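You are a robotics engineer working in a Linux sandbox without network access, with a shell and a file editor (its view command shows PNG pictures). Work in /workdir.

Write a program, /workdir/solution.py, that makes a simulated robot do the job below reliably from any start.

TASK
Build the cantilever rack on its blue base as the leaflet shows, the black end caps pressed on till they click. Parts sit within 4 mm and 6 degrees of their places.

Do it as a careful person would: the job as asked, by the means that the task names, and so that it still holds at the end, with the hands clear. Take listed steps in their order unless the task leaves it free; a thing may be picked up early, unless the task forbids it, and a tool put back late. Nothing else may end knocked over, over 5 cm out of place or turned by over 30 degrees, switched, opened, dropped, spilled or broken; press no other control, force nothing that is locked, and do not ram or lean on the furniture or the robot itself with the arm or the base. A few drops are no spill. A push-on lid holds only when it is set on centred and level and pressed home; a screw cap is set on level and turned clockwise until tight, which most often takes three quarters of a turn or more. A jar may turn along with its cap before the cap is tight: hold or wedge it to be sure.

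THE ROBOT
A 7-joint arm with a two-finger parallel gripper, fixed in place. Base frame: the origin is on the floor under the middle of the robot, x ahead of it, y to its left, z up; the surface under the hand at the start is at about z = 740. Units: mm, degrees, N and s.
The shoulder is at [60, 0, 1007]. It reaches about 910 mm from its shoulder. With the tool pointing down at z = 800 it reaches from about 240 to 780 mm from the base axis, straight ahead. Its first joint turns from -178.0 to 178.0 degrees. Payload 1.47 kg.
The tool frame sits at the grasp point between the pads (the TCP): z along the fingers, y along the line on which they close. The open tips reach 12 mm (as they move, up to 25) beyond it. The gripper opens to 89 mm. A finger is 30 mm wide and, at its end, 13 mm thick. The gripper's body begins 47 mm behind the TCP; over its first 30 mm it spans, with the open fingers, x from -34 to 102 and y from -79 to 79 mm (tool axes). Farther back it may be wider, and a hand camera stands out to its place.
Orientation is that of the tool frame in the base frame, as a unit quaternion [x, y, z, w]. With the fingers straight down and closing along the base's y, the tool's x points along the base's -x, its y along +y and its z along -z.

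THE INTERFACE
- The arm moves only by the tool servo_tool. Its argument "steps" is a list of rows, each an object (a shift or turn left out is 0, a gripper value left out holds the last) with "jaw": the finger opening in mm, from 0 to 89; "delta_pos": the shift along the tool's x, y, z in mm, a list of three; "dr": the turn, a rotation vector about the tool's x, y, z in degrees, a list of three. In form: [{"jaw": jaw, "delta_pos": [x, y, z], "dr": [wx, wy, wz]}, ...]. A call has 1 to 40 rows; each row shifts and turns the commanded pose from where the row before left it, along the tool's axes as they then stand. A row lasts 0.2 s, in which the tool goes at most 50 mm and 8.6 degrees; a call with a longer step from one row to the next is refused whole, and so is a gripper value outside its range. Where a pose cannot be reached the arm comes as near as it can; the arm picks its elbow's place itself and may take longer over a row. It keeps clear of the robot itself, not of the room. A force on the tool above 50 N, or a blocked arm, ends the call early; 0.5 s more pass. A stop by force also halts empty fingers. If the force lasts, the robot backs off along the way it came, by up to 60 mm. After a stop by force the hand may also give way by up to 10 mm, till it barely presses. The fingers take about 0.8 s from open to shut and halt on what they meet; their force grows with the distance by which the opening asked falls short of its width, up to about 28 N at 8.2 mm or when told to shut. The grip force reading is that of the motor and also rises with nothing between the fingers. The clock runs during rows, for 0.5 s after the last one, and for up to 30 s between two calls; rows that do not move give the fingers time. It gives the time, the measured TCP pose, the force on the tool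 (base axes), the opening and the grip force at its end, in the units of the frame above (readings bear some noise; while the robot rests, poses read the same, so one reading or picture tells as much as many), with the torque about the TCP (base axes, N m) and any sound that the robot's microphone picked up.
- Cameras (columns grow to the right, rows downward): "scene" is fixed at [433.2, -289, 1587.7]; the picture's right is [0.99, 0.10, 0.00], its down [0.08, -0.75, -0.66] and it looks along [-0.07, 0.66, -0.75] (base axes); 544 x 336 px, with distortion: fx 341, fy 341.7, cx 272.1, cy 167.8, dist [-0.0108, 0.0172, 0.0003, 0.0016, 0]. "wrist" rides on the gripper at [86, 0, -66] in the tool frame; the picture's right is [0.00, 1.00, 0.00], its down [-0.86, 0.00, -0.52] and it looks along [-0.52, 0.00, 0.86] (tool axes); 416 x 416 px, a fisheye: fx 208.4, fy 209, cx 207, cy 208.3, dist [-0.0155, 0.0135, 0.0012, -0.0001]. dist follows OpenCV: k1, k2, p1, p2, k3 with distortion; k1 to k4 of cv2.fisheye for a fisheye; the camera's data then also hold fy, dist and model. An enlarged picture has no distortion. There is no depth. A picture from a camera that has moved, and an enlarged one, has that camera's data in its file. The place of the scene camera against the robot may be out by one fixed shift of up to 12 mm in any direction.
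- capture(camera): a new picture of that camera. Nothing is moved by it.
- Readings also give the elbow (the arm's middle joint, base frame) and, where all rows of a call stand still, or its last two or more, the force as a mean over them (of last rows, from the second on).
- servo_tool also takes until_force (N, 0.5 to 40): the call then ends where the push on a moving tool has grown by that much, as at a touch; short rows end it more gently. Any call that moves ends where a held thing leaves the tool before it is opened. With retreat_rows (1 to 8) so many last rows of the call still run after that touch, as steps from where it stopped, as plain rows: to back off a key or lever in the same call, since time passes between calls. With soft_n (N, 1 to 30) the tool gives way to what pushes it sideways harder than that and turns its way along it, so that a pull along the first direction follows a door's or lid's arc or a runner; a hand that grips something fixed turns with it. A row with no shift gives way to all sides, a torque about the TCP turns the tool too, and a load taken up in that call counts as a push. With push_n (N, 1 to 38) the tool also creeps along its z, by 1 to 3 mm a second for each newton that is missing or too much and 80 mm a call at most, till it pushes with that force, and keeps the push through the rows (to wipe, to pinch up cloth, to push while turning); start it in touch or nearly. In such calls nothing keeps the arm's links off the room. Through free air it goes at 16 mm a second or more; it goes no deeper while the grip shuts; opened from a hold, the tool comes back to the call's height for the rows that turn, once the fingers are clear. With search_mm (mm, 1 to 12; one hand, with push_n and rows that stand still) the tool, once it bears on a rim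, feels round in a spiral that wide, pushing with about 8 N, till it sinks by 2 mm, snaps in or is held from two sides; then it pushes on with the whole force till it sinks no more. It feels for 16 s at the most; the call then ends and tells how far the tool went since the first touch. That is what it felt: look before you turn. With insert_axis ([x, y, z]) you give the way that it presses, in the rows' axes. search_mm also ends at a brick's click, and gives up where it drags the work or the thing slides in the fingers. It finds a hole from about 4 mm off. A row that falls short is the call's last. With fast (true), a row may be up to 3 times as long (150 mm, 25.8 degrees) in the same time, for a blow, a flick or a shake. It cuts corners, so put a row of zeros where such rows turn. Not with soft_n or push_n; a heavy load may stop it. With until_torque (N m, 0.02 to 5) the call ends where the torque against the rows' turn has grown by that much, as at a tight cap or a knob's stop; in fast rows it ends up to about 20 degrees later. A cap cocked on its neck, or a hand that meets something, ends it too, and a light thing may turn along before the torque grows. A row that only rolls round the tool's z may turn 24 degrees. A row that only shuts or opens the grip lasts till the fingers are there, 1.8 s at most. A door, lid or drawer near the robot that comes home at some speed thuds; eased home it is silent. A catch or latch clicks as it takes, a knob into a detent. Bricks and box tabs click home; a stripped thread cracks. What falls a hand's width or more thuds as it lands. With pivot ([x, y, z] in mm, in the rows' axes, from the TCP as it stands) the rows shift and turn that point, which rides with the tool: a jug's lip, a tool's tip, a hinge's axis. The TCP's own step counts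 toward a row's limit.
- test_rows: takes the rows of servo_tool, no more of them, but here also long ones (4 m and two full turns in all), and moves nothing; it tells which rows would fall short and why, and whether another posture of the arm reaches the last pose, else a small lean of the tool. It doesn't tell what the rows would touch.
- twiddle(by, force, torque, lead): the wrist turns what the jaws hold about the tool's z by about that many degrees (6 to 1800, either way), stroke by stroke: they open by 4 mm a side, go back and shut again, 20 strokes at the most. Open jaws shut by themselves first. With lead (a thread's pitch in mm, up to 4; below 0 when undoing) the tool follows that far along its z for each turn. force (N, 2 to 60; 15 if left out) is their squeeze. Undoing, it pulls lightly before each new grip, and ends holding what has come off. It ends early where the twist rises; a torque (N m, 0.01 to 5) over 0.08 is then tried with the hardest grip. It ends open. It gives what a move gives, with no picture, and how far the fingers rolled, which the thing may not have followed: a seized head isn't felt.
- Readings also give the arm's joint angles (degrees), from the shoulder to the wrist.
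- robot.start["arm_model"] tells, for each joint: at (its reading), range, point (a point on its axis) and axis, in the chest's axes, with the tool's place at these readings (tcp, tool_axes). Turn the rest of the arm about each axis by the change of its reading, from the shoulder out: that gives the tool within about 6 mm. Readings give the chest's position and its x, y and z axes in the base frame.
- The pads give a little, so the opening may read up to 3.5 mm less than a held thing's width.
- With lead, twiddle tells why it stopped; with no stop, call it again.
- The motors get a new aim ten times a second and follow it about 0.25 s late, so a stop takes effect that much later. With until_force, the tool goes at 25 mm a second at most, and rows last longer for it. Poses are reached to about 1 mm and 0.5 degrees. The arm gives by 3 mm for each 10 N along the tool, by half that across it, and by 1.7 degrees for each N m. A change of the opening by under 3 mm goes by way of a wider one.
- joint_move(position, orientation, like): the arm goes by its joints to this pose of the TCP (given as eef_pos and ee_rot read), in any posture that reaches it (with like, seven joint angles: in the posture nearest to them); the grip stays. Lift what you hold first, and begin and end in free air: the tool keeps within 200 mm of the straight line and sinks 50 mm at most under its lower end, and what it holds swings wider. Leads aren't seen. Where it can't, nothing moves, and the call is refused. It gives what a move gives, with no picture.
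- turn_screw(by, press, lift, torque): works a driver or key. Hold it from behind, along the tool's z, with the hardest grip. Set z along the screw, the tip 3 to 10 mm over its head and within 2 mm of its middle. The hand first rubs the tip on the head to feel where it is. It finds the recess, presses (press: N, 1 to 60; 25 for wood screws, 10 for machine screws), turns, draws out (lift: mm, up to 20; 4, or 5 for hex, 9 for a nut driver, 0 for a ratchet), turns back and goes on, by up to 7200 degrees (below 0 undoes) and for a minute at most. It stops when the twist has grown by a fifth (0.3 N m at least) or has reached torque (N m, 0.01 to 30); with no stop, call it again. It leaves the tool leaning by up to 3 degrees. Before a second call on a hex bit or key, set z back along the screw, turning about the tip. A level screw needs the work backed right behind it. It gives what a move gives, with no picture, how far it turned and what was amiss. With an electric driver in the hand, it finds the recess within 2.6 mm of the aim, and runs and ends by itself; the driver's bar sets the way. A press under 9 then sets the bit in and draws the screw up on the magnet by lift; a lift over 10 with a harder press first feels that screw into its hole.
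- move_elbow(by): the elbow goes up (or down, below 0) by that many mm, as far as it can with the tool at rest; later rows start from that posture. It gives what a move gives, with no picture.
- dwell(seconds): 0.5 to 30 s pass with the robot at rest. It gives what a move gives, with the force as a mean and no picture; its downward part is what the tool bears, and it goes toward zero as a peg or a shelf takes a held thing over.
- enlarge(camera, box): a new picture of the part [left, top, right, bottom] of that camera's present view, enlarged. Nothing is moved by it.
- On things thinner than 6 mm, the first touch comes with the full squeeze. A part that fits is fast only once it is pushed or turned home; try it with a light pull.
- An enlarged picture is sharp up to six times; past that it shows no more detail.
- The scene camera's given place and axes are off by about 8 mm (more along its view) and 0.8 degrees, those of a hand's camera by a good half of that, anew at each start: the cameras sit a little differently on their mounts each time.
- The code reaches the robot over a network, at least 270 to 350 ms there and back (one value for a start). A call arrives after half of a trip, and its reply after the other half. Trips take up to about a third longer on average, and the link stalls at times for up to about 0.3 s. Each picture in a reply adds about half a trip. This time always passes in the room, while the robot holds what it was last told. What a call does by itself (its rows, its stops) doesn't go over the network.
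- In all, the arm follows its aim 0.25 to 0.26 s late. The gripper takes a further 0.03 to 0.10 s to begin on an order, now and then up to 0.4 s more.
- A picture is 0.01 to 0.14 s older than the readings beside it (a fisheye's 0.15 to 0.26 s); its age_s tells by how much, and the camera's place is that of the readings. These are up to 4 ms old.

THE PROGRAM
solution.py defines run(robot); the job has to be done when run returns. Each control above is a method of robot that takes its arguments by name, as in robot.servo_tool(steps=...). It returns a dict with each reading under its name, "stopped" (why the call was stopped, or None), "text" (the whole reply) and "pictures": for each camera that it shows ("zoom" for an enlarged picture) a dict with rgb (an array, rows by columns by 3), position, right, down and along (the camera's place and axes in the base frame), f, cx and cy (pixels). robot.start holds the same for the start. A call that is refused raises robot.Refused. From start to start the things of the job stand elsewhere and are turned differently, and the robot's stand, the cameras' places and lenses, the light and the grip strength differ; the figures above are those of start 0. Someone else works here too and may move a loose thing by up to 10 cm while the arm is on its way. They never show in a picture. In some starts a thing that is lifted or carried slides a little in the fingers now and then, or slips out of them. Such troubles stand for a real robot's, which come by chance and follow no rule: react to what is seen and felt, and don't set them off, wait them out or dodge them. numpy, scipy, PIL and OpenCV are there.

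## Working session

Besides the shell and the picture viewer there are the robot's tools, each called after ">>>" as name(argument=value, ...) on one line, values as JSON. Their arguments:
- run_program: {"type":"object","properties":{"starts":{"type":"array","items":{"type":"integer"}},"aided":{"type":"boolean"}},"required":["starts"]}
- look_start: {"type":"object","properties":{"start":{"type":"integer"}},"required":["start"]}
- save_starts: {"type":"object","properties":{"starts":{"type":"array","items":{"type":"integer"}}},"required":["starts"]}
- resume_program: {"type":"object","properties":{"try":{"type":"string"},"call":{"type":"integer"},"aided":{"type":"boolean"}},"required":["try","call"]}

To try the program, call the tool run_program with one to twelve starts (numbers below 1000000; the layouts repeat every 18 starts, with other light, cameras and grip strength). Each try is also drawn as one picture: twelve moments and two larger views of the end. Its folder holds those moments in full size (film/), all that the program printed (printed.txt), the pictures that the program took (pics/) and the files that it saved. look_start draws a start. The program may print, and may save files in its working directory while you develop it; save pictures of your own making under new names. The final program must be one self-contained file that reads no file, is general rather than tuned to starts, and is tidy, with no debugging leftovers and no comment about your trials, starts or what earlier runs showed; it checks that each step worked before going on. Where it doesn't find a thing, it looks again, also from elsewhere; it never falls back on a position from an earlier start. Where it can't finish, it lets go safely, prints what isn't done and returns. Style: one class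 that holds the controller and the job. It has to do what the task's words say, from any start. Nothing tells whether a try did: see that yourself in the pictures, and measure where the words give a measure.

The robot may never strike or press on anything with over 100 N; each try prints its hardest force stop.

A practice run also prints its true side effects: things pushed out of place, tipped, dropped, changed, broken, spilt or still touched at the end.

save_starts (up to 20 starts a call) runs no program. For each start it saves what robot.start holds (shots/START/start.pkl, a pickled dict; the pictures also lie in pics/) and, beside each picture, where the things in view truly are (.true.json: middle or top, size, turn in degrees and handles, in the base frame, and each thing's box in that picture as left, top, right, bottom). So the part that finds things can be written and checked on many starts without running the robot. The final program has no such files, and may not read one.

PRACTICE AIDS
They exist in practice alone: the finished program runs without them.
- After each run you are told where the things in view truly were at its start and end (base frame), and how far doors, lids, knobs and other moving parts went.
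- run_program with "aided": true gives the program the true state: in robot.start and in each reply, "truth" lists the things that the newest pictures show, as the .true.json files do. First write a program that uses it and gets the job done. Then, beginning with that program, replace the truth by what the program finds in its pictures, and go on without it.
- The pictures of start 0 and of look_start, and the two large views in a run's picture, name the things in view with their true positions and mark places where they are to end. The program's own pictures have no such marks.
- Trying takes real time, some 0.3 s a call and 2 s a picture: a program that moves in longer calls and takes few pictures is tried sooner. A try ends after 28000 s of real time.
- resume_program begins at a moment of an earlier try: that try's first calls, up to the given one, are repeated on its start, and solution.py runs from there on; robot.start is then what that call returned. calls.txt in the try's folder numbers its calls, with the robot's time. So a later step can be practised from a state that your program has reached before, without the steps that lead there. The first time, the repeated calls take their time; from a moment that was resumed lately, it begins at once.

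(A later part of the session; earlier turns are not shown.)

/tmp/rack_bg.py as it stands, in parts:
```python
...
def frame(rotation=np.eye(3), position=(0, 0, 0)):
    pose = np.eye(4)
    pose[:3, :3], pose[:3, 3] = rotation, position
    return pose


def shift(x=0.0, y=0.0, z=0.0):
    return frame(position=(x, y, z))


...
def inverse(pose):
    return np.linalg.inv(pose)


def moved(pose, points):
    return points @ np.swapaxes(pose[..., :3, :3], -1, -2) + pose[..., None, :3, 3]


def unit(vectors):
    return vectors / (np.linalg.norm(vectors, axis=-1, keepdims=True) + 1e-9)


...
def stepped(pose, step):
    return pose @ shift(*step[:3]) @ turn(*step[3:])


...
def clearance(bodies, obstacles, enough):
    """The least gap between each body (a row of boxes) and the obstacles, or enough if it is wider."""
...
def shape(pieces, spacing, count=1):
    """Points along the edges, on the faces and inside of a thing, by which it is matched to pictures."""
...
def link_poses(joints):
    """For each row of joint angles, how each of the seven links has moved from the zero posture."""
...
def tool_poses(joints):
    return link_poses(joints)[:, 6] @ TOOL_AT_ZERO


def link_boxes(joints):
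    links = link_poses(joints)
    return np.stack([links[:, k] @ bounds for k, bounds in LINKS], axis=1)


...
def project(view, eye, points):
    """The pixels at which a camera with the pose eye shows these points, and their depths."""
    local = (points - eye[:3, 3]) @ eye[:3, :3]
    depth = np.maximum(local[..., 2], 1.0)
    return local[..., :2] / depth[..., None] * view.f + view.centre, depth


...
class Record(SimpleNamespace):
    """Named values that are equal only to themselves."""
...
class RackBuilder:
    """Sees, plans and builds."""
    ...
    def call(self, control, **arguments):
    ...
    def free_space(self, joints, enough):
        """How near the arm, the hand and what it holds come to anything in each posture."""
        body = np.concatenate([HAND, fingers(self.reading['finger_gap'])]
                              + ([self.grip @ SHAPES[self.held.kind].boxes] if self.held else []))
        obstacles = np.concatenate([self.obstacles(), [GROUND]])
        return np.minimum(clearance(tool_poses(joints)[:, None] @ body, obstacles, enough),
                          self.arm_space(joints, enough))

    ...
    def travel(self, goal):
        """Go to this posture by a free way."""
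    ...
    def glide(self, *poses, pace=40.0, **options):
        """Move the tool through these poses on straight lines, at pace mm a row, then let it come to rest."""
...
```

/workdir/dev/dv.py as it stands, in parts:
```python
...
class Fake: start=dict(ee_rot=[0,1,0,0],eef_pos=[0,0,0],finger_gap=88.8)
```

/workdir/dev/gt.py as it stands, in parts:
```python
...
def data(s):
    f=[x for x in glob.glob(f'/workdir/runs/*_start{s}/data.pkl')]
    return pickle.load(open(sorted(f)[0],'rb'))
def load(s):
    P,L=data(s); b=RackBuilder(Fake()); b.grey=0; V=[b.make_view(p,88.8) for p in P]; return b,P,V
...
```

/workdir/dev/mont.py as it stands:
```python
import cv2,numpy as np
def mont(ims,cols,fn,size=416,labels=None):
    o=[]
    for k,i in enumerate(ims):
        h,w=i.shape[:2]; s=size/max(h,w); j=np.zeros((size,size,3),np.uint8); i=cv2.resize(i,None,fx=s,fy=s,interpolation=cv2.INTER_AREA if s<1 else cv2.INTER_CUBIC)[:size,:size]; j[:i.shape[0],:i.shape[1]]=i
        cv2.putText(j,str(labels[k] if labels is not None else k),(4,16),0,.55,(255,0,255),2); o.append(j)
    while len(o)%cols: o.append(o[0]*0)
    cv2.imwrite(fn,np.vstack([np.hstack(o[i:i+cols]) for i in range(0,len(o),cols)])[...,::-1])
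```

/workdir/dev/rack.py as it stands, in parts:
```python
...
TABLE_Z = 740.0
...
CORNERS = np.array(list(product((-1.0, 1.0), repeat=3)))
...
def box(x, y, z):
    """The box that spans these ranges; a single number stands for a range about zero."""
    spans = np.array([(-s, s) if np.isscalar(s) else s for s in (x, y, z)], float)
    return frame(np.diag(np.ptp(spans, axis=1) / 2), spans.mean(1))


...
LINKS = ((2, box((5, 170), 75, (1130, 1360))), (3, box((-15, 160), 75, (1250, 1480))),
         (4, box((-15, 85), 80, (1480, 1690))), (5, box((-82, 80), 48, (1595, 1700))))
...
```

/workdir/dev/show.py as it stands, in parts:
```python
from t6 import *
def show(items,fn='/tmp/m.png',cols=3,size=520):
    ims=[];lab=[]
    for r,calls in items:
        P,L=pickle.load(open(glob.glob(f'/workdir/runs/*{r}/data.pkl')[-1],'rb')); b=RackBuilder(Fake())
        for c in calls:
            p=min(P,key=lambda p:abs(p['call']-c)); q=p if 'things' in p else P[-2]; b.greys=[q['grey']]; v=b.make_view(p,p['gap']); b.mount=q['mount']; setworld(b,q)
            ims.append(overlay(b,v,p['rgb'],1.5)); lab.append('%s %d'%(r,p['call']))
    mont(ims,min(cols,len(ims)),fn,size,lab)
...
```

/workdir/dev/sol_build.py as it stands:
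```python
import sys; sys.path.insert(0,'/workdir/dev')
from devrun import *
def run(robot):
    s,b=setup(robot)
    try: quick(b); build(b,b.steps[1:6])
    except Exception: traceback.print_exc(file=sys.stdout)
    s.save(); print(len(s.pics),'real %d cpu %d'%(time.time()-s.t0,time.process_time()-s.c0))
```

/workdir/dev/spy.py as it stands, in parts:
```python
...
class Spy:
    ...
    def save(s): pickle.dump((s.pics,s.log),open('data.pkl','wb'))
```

```bash
cd /workdir/dev; cat t6.py gt.py | head -80; cat > t8.py <<'E'
from t6 import *
for r in ('017_start103','017_start105'):
    P,L=pickle.load(open(f'/workdir/runs/{r}/data.pkl','rb')); b=RackBuilder(Fake())
    for n,l in enumerate(L):
        k=[k for k in l if 'leant' in k]
        if k:
            p=max([p for p in P if p['call']<=n and 'things' in p],key=lambda p:p['call'])
            ups=[t[1] for t in p['things'] if t[0]=='upright' and t[3]]
            j=np.array(l['joint angles']); tool=frame(Rotation.from_quat(l['ee_rot']).as_matrix(),l['eef_pos'])
            ob=np.concatenate([u@SHAPES['upright'].boxes for u in ups])
            cl=[clearance(link_boxes(j[None])[:,i:i+1],ob,99)[0] for i in range(4)]+[clearance((tool@HAND[i])[None,None],ob,99)[0] for i in range(len(HAND))]
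            tops=[moved(inverse(tool)@u,np.array([[0,0,120.]]))[0] for u in ups]
            print(r,n+1,k[0][4:],j.round(),np.round(cl),np.round(tops).tolist())
E
OMP_NUM_THREADS=1 python3 t8.py
```

```text
from dv import *
def loadrun(r):
    P,L=pickle.load(open(f'/workdir/runs/{r}/data.pkl','rb')); b=RackBuilder(Fake()); V=[b.make_view(p,p['gap']) for p in P]; return b,P,V,L
def setworld(b,p):
    b.things=[]; b.held=None
    for k,pose,h,sl in p['things']:
        t=b.add(k,pose); t.slot=sl or None
        if h: b.held=t
def bundle(b,P,V,kinds=('base',),it=(3,2,2,1.5,1.5)):
    # static things: group by pose
    G={}
    for p,v in zip(P,V):
        if 'things' not in p: continue
        for k,pose,h,sl in p['things']:
            if h or k not in kinds: continue
            for key in G:
                if key[0]==k and np.abs(difference(G[key]['pose'],pose)[:3]).max()<(20 if k=='base' else 3): G[key]['v'].append((p,v)); break
            else: G[(k,len(G))]=dict(pose=pose,v=[(p,v)])
    G[[k for k in G if k[0]=='base'][0]]['pose']=[t[1] for t in P[-2]['things'] if t[0]=='base'][0]
    for reach in it:
        H=np.diag(1/np.array([5,5,9,.5,.5,.5])**2); g=-H@difference(CAMERA,b.mount); back=[]
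        for (k,_),d in G.items():
            S=[]
            for p,v in d['v']:
                setworld(b,p); me=min(b.all_of(k),key=lambda t:np.linalg.norm(t.pose[:3,3]-d['pose'][:3,3]))
                S+=b.sights([v],k,d['pose'],me)
            T,sh=b.edge_evidence(k,d['pose'],S,reach)
            if sh<.5 or len(T)<50: continue
            w=T[:,13]/(1+(T[:,12]/T[:,14])**2); A=T[:,:12]; N=A.T@(A*w[:,None]); r=A.T@(T[:,12]*w); N[:6,:6]+=np.eye(6)*.01
            K=np.linalg.inv(N[:6,:6]); H+=N[6:,6:]-N[6:,:6]@K@N[:6,6:]; g+=r[6:]-N[6:,:6]@K@r[:6]; back.append((d,K,r[:6],N[:6,6:]))
        s=np.linalg.solve(H,g); b.mount=stepped(b.mount,s)
        for d,K,r,C in back: d['pose']=stepped(d['pose'],K@(r-C@s))
    print(kinds,difference(CAMERA,b.mount),np.sqrt(np.diag(np.linalg.inv(H))),len(back)); return G
if __name__=='__main__':
  for r in sys.argv[1:]:
    b,P,V,L=loadrun(r); b.mount=P[-2]['mount']; print(r,difference(CAMERA,b.mount))
    G=bundle(b,P,V); d=list(G.values())[0]; print(d['pose'][:3,3],difference(levelled(d['pose']),d['pose']),P[0]['truth'][0]['centre'])
    bundle(b,P,V,('base','upright','tie','arm','pin'))
from dv import *
def data(s):
    f=[x for x in glob.glob(f'/workdir/runs/*_start{s}/data.pkl')]
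    return pickle.load(open(sorted(f)[0],'rb'))
def load(s):
    P,L=data(s); b=RackBuilder(Fake()); b.grey=0; V=[b.make_view(p,88.8) for p in P]; return b,P,V
def cands(t):
    if t['tilt']==0: return [frame(turn(z=t['yaw'])[:3,:3],t['centre'])]
    out=[]; bb=CORNERS*t['size']/2
    for c in np.arange(0,360,2):
        R0=(turn(y=t['tilt'])@turn(z=c))[:3,:3]
        if abs(np.ptp((bb@R0.T)[:,2])-np.ptp(t['foot_top_z']))>2.5: continue
        for a in ([t['yaw']-np.degrees(np.arctan2(R0[1,0],R0[0,0]))] if abs(R0[2,0])<.9 else range(0,360,4)):
            p=frame(turn(z=a)[:3,:3]@R0,t['centre'])
            if moved(p,SHAPES[t['kind']].corners)[:,2].min()>736 or t['centre'][2]<748: out.append(p)
    return out
def make(s):
    b,P,V=load(s); T=truth(s); b.map_table(V[:3])
    t=[t for t in T if t['kind']=='base'][0]; base=b.add('base',shift(*t['centre'][:2],740)@turn(z=t['yaw']))
    b.calibrate(V[3:],[base],(10,6,4,3,2,2,2))
    for t in T:
        if t['kind']=='base': continue
        C=cands(t); S=b.sights(b.best_views(V[3:],np.array(t['centre']),6),np.array(t['centre']),SHAPES[t['kind']].reach)
        if not C: print(s,'no cand',t); continue
        sc=np.array([b.coverage(t['kind'],p,S[:4])[:,2].sum() for p in C])
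        F=[b.fit(t['kind'],C[k],S,(4,3,2),firmness((.15,.15,.15,.5,.5,.5))) for k in np.argsort(-sc)[:6]]
        p,sh=max(F,key=lambda f:f[1]*(1+max(0,b.coverage(t['kind'],f[0],S)[:,2].sum())))
        x=b.add(t['kind'],p); x.share=sh
    for g in (('arm holder',),('tie holder','upright holder','pin holder'),('tie',),('cap',),('arm',),('pin',)): b.find(V[3:],*g)
    print(s,s%18,difference(CAMERA,b.mount),[(x.kind,float(round(x.share,2))) for x in b.things if getattr(x,'share',1)<.55],*compare(b,s),flush=True)
    pickle.dump(([(x.kind,x.pose) for x in b.things],b.mount,b.grey),open(f'/workdir/dev/gt/{s}.pkl','wb'))
if __name__=='__main__':
    from multiprocessing import Pool
    with Pool(2) as p: p.map(make,list(map(int,sys.argv[1:])),1)
def world(s):
    b,P,V=load(s); th,b.mount,_=pickle.load(open(f'/workdir/dev/gt/{s}.pkl','rb'))
    for k,p in th: b.add(k,p)
    return b,P,V
017_start103 208 wrist leant on something, up to 8 N [  68.   18.    1.  116.   -1.   46. -109.] [99. 99. 30. 30. 16.  3. 35. 60.  8.  3.] [[53.0, -20.0, -159.0], [-126.0, -19.0, -158.0]]
017_start103 209 wrist leant on something, up to 25 N [  67.   18.    2.  117.   -1.   45. -109.] [99. 99. 27. 24. 17.  4. 36. 59.  7.  2.] [[55.0, -19.0, -165.0], [-125.0, -18.0, -166.0]]
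017_start103 210 wrist leant on something, up to 15 N [  67.   18.    2.  117.   -1.   45. -109.] [99. 99. 27. 24. 18.  5. 37. 57.  5.  2.] [[56.0, -19.0, -165.0], [-123.0, -17.0, -165.0]]
017_start103 211 wrist leant on something, up to 5 N [  66.   12.    3.  112.   -0.   56. -109.] [99. 99. 88. 99. 16.  3. 35. 59.  7.  6.] [[54.0, -21.0, -91.0], [-126.0, -19.0, -92.0]]
017_start103 223 forearm leant on something, up to 36 N [ 66.  62.   2.  58.  13.  52. 115.] [99. 25. 16. 48. 99. 99. 99. 99. 96. 99.] [[57.0, 220.0, -258.0], [159.0, 74.0, -283.0]]
017_start103 224 forearm leant on something, up to 13 N [ 66.  62.   2.  58.  13.  52. 115.] [99. 25. 16. 48. 99. 99. 99. 99. 96. 99.] [[57.0, 220.0, -258.0], [159.0, 74.0, -283.0]]
017_start103 225 forearm leant on something, up to 12 N [ 65.  53.   2.  61.  13.  58. 115.] [99. 55. 22. 46. 99. 99. 99. 99. 79. 99.] [[57.0, 222.0, -180.0], [158.0, 76.0, -205.0]]
017_start103 235 forearm leant on something, up to 11 N [ 67.  61.   1.  59.  14.  52. 114.] [99. 26. 14. 46. 99. 99. 99. 99. 93. 99.] [[54.0, 220.0, -257.0], [156.0, 74.0, -282.0]]
017_start103 236 forearm leant on something, up to 9 N [ 67.  61.   1.  59.  14.  52. 114.] [99. 26. 14. 46. 99. 99. 99. 99. 93. 99.] [[54.0, 220.0, -258.0], [155.0, 74.0, -282.0]]
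017_start103 237 forearm leant on something, up to 12 N [ 67.  61.   1.  60.  15.  52. 114.] [99. 27. 13. 45. 99. 99. 99. 99. 91. 99.] [[52.0, 220.0, -258.0], [153.0, 73.0, -283.0]]
017_start103 238 forearm leant on something, up to 12 N [ 67.  61.   1.  60.  14.  52. 115.] [99. 27. 13. 45. 99. 99. 99. 99. 90. 99.] [[55.0, 219.0, -258.0], [155.0, 72.0, -282.0]]
017_start103 239 forearm leant on something, up to 10 N [ 67.  61.   1.  59.  14.  52. 114.] [99. 27. 13. 45. 99. 99. 99. 99. 90. 99.] [[53.0, 221.0, -256.0], [154.0, 74.0, -282.0]]
017_start103 240 forearm leant on something, up to 11 N [ 67.  58.   0.  59.  14.  55. 115.] [99. 36. 15. 47. 99. 99. 99. 99. 89. 99.] [[59.0, 222.0, -229.0], [159.0, 74.0, -253.0]]
017_start105 1207 wrist leant on something, up to 22 N [ -31.    4.   -3.  136.    1.   40. -124.] [99. 99. 23. 25. 17.  5. 36. 57.  6.  2.] [[-123.0, -19.0, -166.0], [56.0, -20.0, -164.0]]
017_start105 1208 wrist leant on something, up to 16 N [ -31.    4.   -3.  136.    1.   40. -124.] [99. 99. 23. 26. 19.  6. 38. 55.  5.  2.] [[-122.0, -18.0, -165.0], [57.0, -20.0, -164.0]]
017_start105 1209 wrist leant on something, up to 5 N [ -30.   -4.   -3.  130.    0.   53. -123.] [99. 99. 91. 99. 17.  4. 36. 58.  6.  8.] [[-124.0, -19.0, -89.0], [55.0, -20.0, -88.0]]
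```

```bash
cd /workdir/dev; cat > t8.py <<'E'
from t6 import *
r='017_start103'
P,L=pickle.load(open(f'/workdir/runs/{r}/data.pkl','rb')); b=RackBuilder(Fake())
for n in (221,222,223,224,233,234,237,239,240):
    l=L[n]
    p=max([p for p in P if p['call']<=n and 'things' in p],key=lambda p:p['call'])
    ups=[t[1] for t in p['things'] if t[0]=='upright' and t[3]]
    j=np.array(l['joint angles']); lp=link_poses(j[None])[0]
    print(n+1,l['call'],[k for k in l if 'leant' in k],j.round(),[[moved(inverse(lp[k])@u,np.array([[0,0,120.]]))[0].round().tolist() for u in ups] for k in (3,4)], np.round(l['elbow']))
for p in P:
    if 205<p['call']<345 and p['truth']: print(p['call'],[(t['name'],np.round(t['centre']).tolist(),t['yaw']) for t in p['truth'] if 'base' in t['name']])
E
OMP_NUM_THREADS=1 python3 t8.py; ls ../runs/017_start103 ../runs/017_start103/film
```

```text
../runs/017_start103:
calls.txt
data.pkl
film
film.png
log.txt
pics
printed.txt
snap
solution.py

../runs/017_start103/film:
00_0s.png
01_54s.png
02_83s.png
03_107s.png
04_136s.png
05_175s.png
06_233s.png
07_294s.png
08_385s.png
09_480s.png
10_640s.png
11_777s.png
  File "/workdir/dev/t8.py", line 8, in <module>
    j=np.array(l['joint angles']); lp=link_poses(j[None])[0]
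               ~^^^^^^^^^^^^^^^^
KeyError: 'joint angles'
```

```bash
cd /workdir/dev; sed -i "s/    l=L\[n\]/    l=L[n]\n    if 'joint angles' not in l: continue/" t8.py; OMP_NUM_THREADS=1 python3 t8.py; python3 - <<'E'
import json,pickle
import sys; sys.path.insert(0,'.')
d=pickle.load(open('/workdir/shots/'+sorted(__import__('os').listdir('/workdir/shots'))[0]+'/start.pkl','rb'))
print(d.keys()); print(d['arm_model'])
E
```

```text
223 servo_tool ['the forearm leant on something, up to 36 N'] [ 66.  62.   2.  58.  13.  52. 115.] [[[104.0, 59.0, 1519.0], [67.0, -108.0, 1574.0]], [[116.0, 42.0, 1519.0], [42.0, -112.0, 1574.0]]] [ 172.  261. 1103.]
224 servo_tool ['the forearm leant on something, up to 13 N'] [ 66.  62.   2.  58.  13.  52. 115.] [[[104.0, 59.0, 1519.0], [67.0, -108.0, 1574.0]], [[116.0, 42.0, 1519.0], [42.0, -112.0, 1574.0]]] [ 172.  261. 1103.]
225 servo_tool ['the forearm leant on something, up to 12 N'] [ 65.  53.   2.  61.  13.  58. 115.] [[[157.0, 72.0, 1550.0], [125.0, -93.0, 1613.0]], [[170.0, 43.0, 1550.0], [101.0, -111.0, 1613.0]]] [ 171.  241. 1143.]
235 servo_tool ['the forearm leant on something, up to 11 N'] [ 67.  61.   1.  59.  14.  52. 114.] [[[104.0, 61.0, 1520.0], [69.0, -105.0, 1577.0]], [[117.0, 42.0, 1520.0], [42.0, -111.0, 1577.0]]] [ 170.  260. 1101.]
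238 servo_tool ['the forearm leant on something, up to 12 N'] [ 67.  61.   1.  60.  14.  52. 115.] [[[102.0, 62.0, 1521.0], [67.0, -105.0, 1578.0]], [[116.0, 43.0, 1521.0], [40.0, -110.0, 1578.0]]] [ 171.  258. 1102.]
240 servo_tool ['the forearm leant on something, up to 11 N'] [ 67.  58.   0.  59.  14.  55. 115.] [[[123.0, 65.0, 1531.0], [91.0, -101.0, 1591.0]], [[136.0, 42.0, 1531.0], [65.0, -112.0, 1591.0]]] [ 167.  254. 1117.]
241 servo_tool [] [ 67.  56.   0.  59.  14.  58. 116.] [[[142.0, 65.0, 1538.0], [113.0, -101.0, 1600.0]], [[154.0, 38.0, 1538.0], [87.0, -117.0, 1600.0]]] [ 166.  250. 1127.]
213 [('blue rack base', [277.0, 412.0, 771.0], -1.0)]
218 [('blue rack base', [277.0, 412.0, 771.0], -1.0)]
222 [('blue rack base', [277.0, 412.0, 771.0], -1.0)]
230 [('blue rack base', [283.0, 415.0, 771.0], -6.0)]
234 [('blue rack base', [283.0, 415.0, 771.0], -6.0)]
243 [('blue rack base', [284.0, 415.0, 771.0], -6.0)]
251 [('blue rack base', [284.0, 415.0, 771.0], -6.0)]
254 [('blue rack base', [284.0, 415.0, 771.0], -6.0)]
266 [('blue rack base', [284.0, 415.0, 771.0], -6.0)]
270 [('blue rack base', [284.0, 415.0, 771.0], -6.0)]
275 [('blue rack base', [284.0, 415.0, 771.0], -6.0)]
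279 [('blue rack base', [284.0, 415.0, 771.0], -6.0)]
287 [('blue rack base', [284.0, 415.0, 771.0], -6.0)]
290 [('blue rack base', [284.0, 415.0, 771.0], -6.0)]
298 [('blue rack base', [284.0, 415.0, 771.0], -6.0)]
301 [('blue rack base', [284.0, 415.0, 771.0], -6.0)]
308 [('blue rack base', [284.0, 415.0, 771.0], -6.0)]
313 [('blue rack base', [284.0, 415.0, 771.0], -6.0)]
317 [('blue rack base', [284.0, 415.0, 771.0], -6.0)]
325 [('blue rack base', [284.0, 415.0, 771.0], -6.0)]
328 [('blue rack base', [284.0, 415.0, 771.0], -6.0)]
335 [('blue rack base', [284.0, 415.0, 771.0], -6.0)]
340 [('blue rack base', [284.0, 415.0, 771.0], -6.0)]
dict_keys(['stopped', 'text', 'time', 'eef_pos', 'ee_rot', 'force', 'moment', 'finger_gap', 'gripper_force', 'joint angles', 'elbow', 'chest position', 'chest axes', 'pictures', 'arm_model'])
{'at': [83.43, -24.19, 0.58, 123.88, 0.24, 80.31, -96.08], 'range': [[-175.0, 175.0], [-116.0, 118.0], [-175.0, 175.0], [-3.0, 181.0], [-175.0, 175.0], [-95.0, 178.0], [-175.0, 175.0]], 'point': [[60.0, 0.0, 0.0], [60.0, 0.0, 0.0], [46.3, -119.3, 267.3], [51.2, -71.6, 288.8], [88.1, 277.1, 307.5], [88.1, 277.1, 307.5], [96.1, 352.6, 210.5]], 'axis': [[0.0, 0.0, 1.0], [-0.9934, 0.1145, 0.0], [-0.0469, -0.4071, 0.9122], [-0.9944, 0.1053, -0.0041], [0.1045, 0.9802, -0.1683], [-0.9944, 0.106, 0.0], [0.0, 0.0, -1.0]], 'slides': [False, False, False, False, False, False, False], 'tcp': [96.1, 352.7, 60.7], 'tool_axes': [[-1.0, 0.0002, 0.0], [0.0002, 1.0, 0.0], [0.0, 0.0, -1.0]]}
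```

View /workdir/runs/017_start103/film.png

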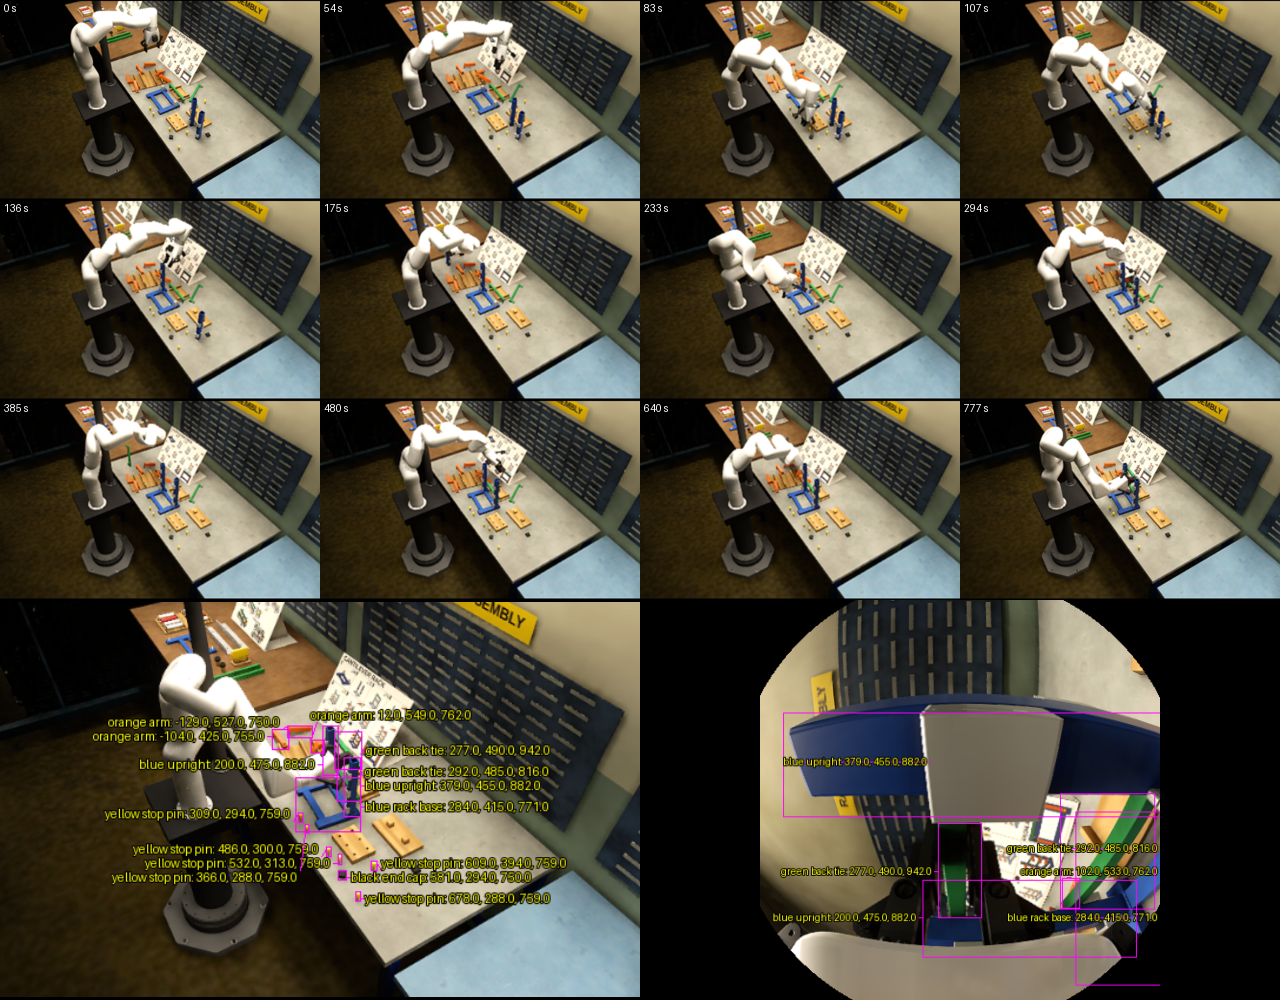

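```bash
cd /workdir; cp solution.py dev/sol_build.py; cat > solution.py <<'E'
import sys; sys.path.insert(0,'/workdir/dev')
from devrun import *
def run(robot):
    b=RackBuilder(robot); b.reserved=np.array([box(1200,1200,(TABLE_Z,1030))]); out=[]
    b.glide(shift(z=80)@b.tool)
    rnd=np.random.default_rng(1); J=[]
    while len(J)<44:
        j=rnd.uniform((35,-10,-100,50,-170,15,-170),(100,60,100,130,170,100,170))[None]
        t=tool_poses(j)[0,:3,3]
        if b.free_space(j,60)[0]>=60 and t[1]>200 and t[1]<520 and 50<t[0]<600 and t[2]<1250: J.append(j[0])
    while J:
        k=np.argmin([np.abs(j-b.joints).max() for j in J]); j=J.pop(k)
        try: b.travel(j)
        except Stuck as e: print(e); continue
        r=b.call('dwell',seconds=1)
        z=robot.enlarge(camera='scene',box=[20,0,356,230])['pictures']['zoom']
        out.append((b.joints,z))
    pickle.dump(out,open('arm.pkl','wb')); print(len(out),z['rgb'].shape)
E
```

```text
(no output)
```

>>> run_program(starts=[0])

```text
start 0: the program ran to its end; ended at 216 s after 135 calls; force stops 0; side effects: none; picture: runs/018_start0/film.png
truly, at the start (base frame, mm): blue rack base middle [262.0, 375.0, 771.0], turned -48.0 degrees; blue upright middle [705.0, 274.0, 860.0], turned -17.0 degrees; blue upright middle [602.0, 323.0, 878.0], turned -112.0 degrees; orange arm middle [-5.0, 618.0, 774.0], turned -61.0 degrees; yellow stop pin middle [468.0, 388.0, 759.0], turned 28.0 degrees; orange arm middle [22.0, 569.0, 774.0], turned -61.0 degrees; yellow stop pin middle [413.0, 37.0, 759.0], turned 177.0 degrees; orange arm middle [-58.0, 664.0, 750.0], turned 149.0 degrees; yellow stop pin middle [350.0, 108.0, 759.0], turned -162.0 degrees; orange arm middle [137.0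, 704.0, 773.0], turned -37.0 degrees; yellow stop pin middle [294.0, 203.0, 759.0], turned 148.0 degrees; orange arm middle [147.0, 567.0, 774.0], turned -15.0 degrees; yellow stop pin middle [621.0, 149.0, 759.0], turned -17.0 degrees; orange arm middle [-12.0, 469.0, 746.0], turned 153.0 degrees; yellow stop pin middle [528.0, 181.0, 759.0], turned -156.0 degrees; green back tie middle [433.0, 483.0, 762.0], turned 80.0 degrees
truly, at the end (base frame, mm): blue rack base middle [262.0, 375.0, 771.0], turned -48.0 degrees; blue upright middle [705.0, 274.0, 860.0], turned -17.0 degrees; blue upright middle [602.0, 323.0, 878.0], turned -112.0 degrees; orange arm middle [-5.0, 618.0, 774.0], turned -61.0 degrees; yellow stop pin middle [468.0, 388.0, 759.0], turned 28.0 degrees; orange arm middle [22.0, 569.0, 774.0], turned -61.0 degrees; yellow stop pin middle [413.0, 37.0, 759.0], turned 177.0 degrees; orange arm middle [-58.0, 664.0, 750.0], turned 149.0 degrees; yellow stop pin middle [350.0, 108.0, 759.0], turned -162.0 degrees; orange arm middle [137.0, 704.0, 773.0], turned -37.0 degrees; yellow stop pin middle [294.0, 203.0, 759.0], turned 148.0 degrees; orange arm middle [147.0, 567.0, 774.0], turned -15.0 degrees; yellow stop pin middle [621.0, 149.0, 759.0], turned -17.0 degrees; orange arm middle [-12.0, 469.0, 746.0], turned 153.0 degrees; yellow stop pin middle [528.0, 181.0, 759.0], turned -156.0 degrees; green back tie middle [433.0, 483.0, 762.0], turned 80.0 degrees
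44 (333, 544, 3)
```

```bash
cd /workdir/dev; cat > t_arm.py <<'E'
from dv import *
from scipy.optimize import minimize
D=pickle.load(open('/workdir/runs/018_start0/arm.pkl','rb'))
I=np.array([z['rgb'] for j,z in D]).astype(np.float32); J=np.array([j for j,z in D]); z=D[0][1]
bg=np.percentile(I,25,axis=0); med=np.median(I,axis=0)
def white(x): return (x.min(-1)>95)&(x[...,2]>0.9*x[...,0])
tint=I[...,2]/(I[...,0]+1)
M=np.array([cv2.GaussianBlur(np.float32((np.abs(i-med).max(-1)>22)&~((i<med).all(-1)&(np.abs(i[...,2]/(i[...,0]+1)-med[...,2]/(med[...,0]+1))<.03))|(white(i)&white(med))),(0,0),1) for i in I])
eye0=frame(np.array([z['right'],z['down'],z['along']]).T,z['position']); view=Record(f=z['f'],centre=np.array([z['cx'],z['cy']]))
LP=link_poses(J)
def occ(eye,k,pts):
    px=project(view,eye,moved(LP[:,k],pts))[0]; o=[]
    for m,p in zip(M,px):
        x,y=np.rint(p).astype(int).T; ins=(x>=0)&(y>=0)&(x<m.shape[1])&(y<m.shape[0]); o.append(np.where(ins,m[y.clip(0,m.shape[0]-1),x.clip(0,m.shape[1]-1)],1))
    return np.mean(o,0)
def grid(x,y,zz,p): return np.stack(np.meshgrid(np.arange(*x,p),np.arange(*y,p),np.arange(*zz,p),indexing='ij'),-1)
G4=grid((-30,100),(-120,120),(1450,1700),12).reshape(-1,3); G5=grid((-100,100),(-80,80),(1590,1750),12).reshape(-1,3)
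f=lambda s:-sum(np.clip(occ(stepped(eye0,np.r_[s[:3],s[3:]/10]),k,G)-.8,0,1).sum() for k,G in ((4,G4),(5,G5)))
r=minimize(f,np.zeros(6),method='Powell',bounds=[(-14,14)]*6,options=dict(xtol=.5,maxfev=400)); print(r.x); eye=stepped(eye0,np.r_[r.x[:3],r.x[3:]/10])
ims=[];lab=[]
for k,(x,zz) in {2:((-40,200),(1100,1420)),3:((-40,200),(1210,1530)),4:((-80,160),(1420,1740)),5:((-130,110),(1540,1860)),6:((-160,80),(1600,1920))}.items():
    G=grid(x,(-140,140),zz,4); o=occ(eye,k,G.reshape(-1,3)).reshape(G.shape[:3])
    row=[]
    for ax,(a0,nm) in enumerate(((-140,'y'),(x[0],'x'))):
        im=cv2.resize(np.uint8(np.clip((o.max(ax).T-.6)/.4,0,1)*255),None,fx=4,fy=4,interpolation=cv2.INTER_NEAREST); im=cv2.cvtColor(im,cv2.COLOR_GRAY2RGB)
        for v in range(-200,201,50):
            cv2.line(im,(v-a0,0),(v-a0,400),(255,0,0),1); cv2.putText(im,nm+str(v),(v-a0-18,10),0,.35,(255,255,0))
        for v in range(1100,1950,50):
            cv2.line(im,(0,v-zz[0]),(400,v-zz[0]),(255,0,0),1); cv2.putText(im,str(v),(0,v-zz[0]),0,.35,(0,255,255))
        row.append(im)
    ims.append(np.hstack(row))
ims.append(cv2.resize(np.uint8(I[5]*(.3+.7*M[5][...,None])),ims[0].shape[1::-1]))
from PIL import Image
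Image.fromarray(np.vstack([np.hstack(ims[:3]),np.hstack(ims[3:])])).save('/tmp/m.png')
E
OMP_NUM_THREADS=1 python3 t_arm.py
```

```text
[ 12.74  13.8   13.8  -13.8   13.77 -13.8 ]
```

View /tmp/m.png

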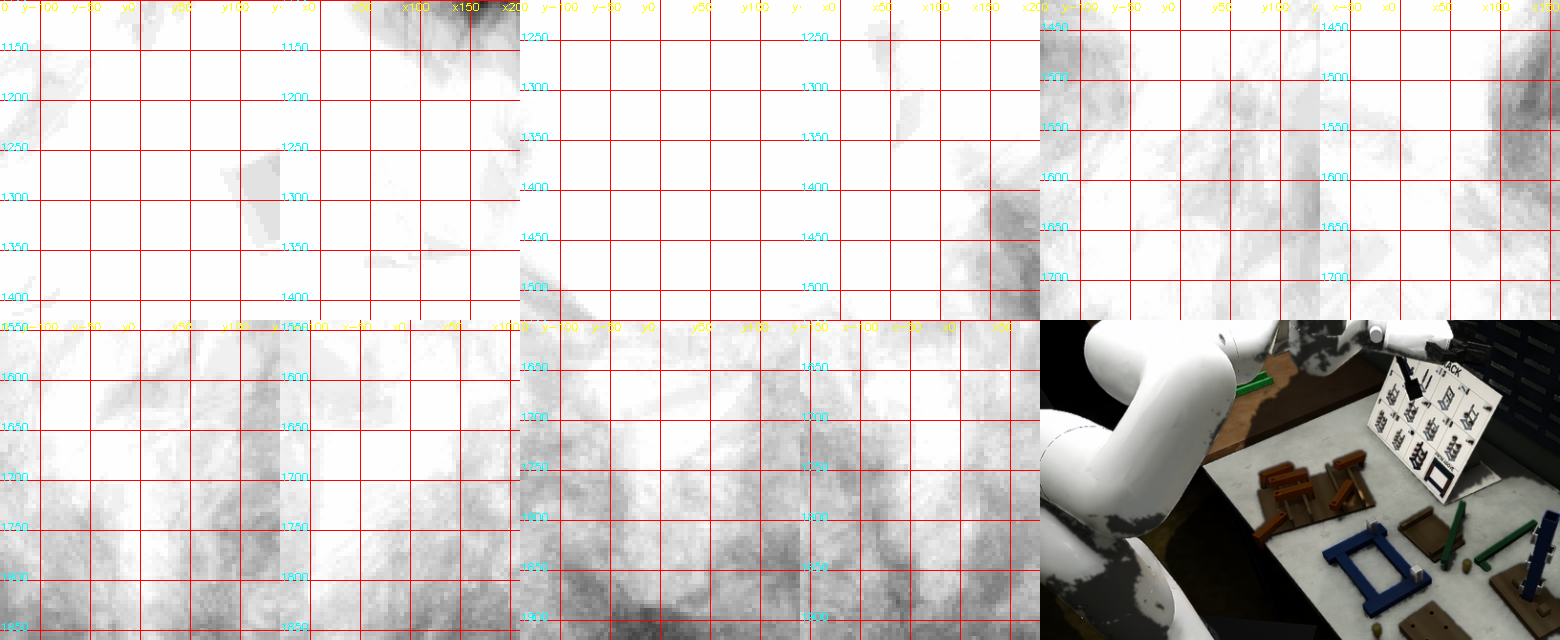

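```bash
cd /workdir/dev; cat > t_arm.py <<'E'
from dv import *
from PIL import Image
D=pickle.load(open('/workdir/runs/018_start0/arm.pkl','rb')); z=D[0][1]; J=np.array([j for j,z in D])
eye=frame(np.array([z['right'],z['down'],z['along']]).T,z['position']); view=Record(f=z['f'],centre=np.array([z['cx'],z['cy']]))
LP=link_poses(J)
def px(n,k,p): return project(view,eye,moved(LP[n,k],np.array(p,float)))[0]
good=[n for n in range(len(J)) if px(n,4,[[35,0,1560]])[0,1]>45]
for n in good:
    d=unit(moved(inverse(LP[n,4]),eye[None,:3,3])[0]-(35,0,1560)); d3=unit(moved(inverse(LP[n,3]),eye[None,:3,3])[0]-(80,0,1380)); print(n,J[n].round(),d.round(2)*10,d3.round(2)*10,px(n,4,[[35,0,1560]])[0].round())
def draw(n):
    im=cv2.resize(D[n][1]['rgb'],None,fx=1.4,fy=1.4)
    for (k,bx),c in zip(LINKS,((255,0,0),(0,255,0),(255,0,255),(0,255,255))):
        q=px(n,k,moved(bx,CORNERS))*1.4
        cv2.polylines(im,[cv2.convexHull(np.int32(q))],True,c,1)
    cv2.putText(im,str(n),(5,20),0,.7,(255,255,0),2); return im
if len(sys.argv)>1:
    ims=[draw(int(a)) for a in sys.argv[1:]]; Image.fromarray(np.vstack([np.hstack(ims[i:i+2]) for i in range(0,len(ims),2)])).save('/tmp/m.png')
E
OMP_NUM_THREADS=1 python3 t_arm.py
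```

```text
4 [  56.    6.   -9.  101.  -81.   22. -129.] [ 7. -4. -6.] [-4.  -8.4 -3.6] [329.  55.]
9 [ 56.   4.  -5. 103. -82.  83. -45.] [ 6.8 -3.8 -6.3] [-3.9 -8.3 -4. ] [310.  50.]
16 [ 87.  -0. -44. 104.  55.  61. -88.] [-8.4 -1.7 -5.2] [-4.6 -8.5 -2.4] [316.  55.]
17 [ 58.  -2. -15. 108.  31.  38. -83.] [-7.  -4.8 -5.2] [-4.7 -8.5 -2.4] [314.  68.]
18 [  76.   -2.  -45.  104.   71.   24. -124.] [-9.1  1.7 -3.9] [-5.5 -8.3 -0.5] [341.  81.]
19 [  52.   14.  -23.   90.   87.   50. -100.] [-8.5  2.9 -4.4] [-4.4 -8.9 -1.4] [397.  78.]
20 [  86.   10.  -73.  108.   98.   71. -110.] [-8.2  5.1 -2.4] [-4.8 -8.7  1. ] [382. 145.]
21 [  84.   14.  -89.  105.   84.   83. -149.] [-9.2  3.8  0.3] [-5.1 -7.7  3.8] [384. 175.]
33 [ 47.   5.  18. 107. -97.  52. 154.] [ 6.4 -1.2 -7.6] [-3.1 -7.4 -6. ] [272.  48.]
34 [  41.   -3.   13.  115. -141.   32.  119.] [ 6.4  4.2 -6.4] [-3.5 -8.3 -4.2] [279.  70.]
35 [  58.   -4.   -4.  109. -151.   24.  154.] [ 6.1  5.  -6.1] [-4.1 -8.4 -3.7] [275.  46.]
36 [  72.    2.  -29.  115. -127.   36.  156.] [ 7.8  2.2 -5.9] [-4.1 -8.5 -3.4] [327. 102.]
37 [  75.   -7.  -20.  121. -130.   52.  102.] [ 7.2  2.3 -6.6] [-4.1 -8.  -4.3] [275.  86.]
39 [ 62.   2. -15. 106.  88.  92. 104.] [-7.7  2.7 -5.8] [-4.2 -8.5 -3.3] [313.  60.]
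40 [ 47.   2. -24. 104.  81.  74. 138.] [-8.8  3.5 -3.3] [-5.7 -8.2  0.2] [370. 115.]
41 [ 46.  12. -45.  89.  72.  95. 141.] [-9.8  1.7 -0.6] [-5.2 -8.   3.2] [421. 139.]
42 [ 93.  -3. -55. 112.  31.  25. 139.] [-7.3 -4.4 -5.2] [-5.2 -8.2 -2.3] [331.  98.]
43 [ 71.  11. -28.  97. 140.  19. 126.] [-3.3  7.6 -5.5] [-3.5 -8.9 -3.1] [345.  57.]
```

```bash
cd /workdir/dev; OMP_NUM_THREADS=1 python3 t_arm.py 21 41 36 43 >/dev/null
```

```text
(no output)
```

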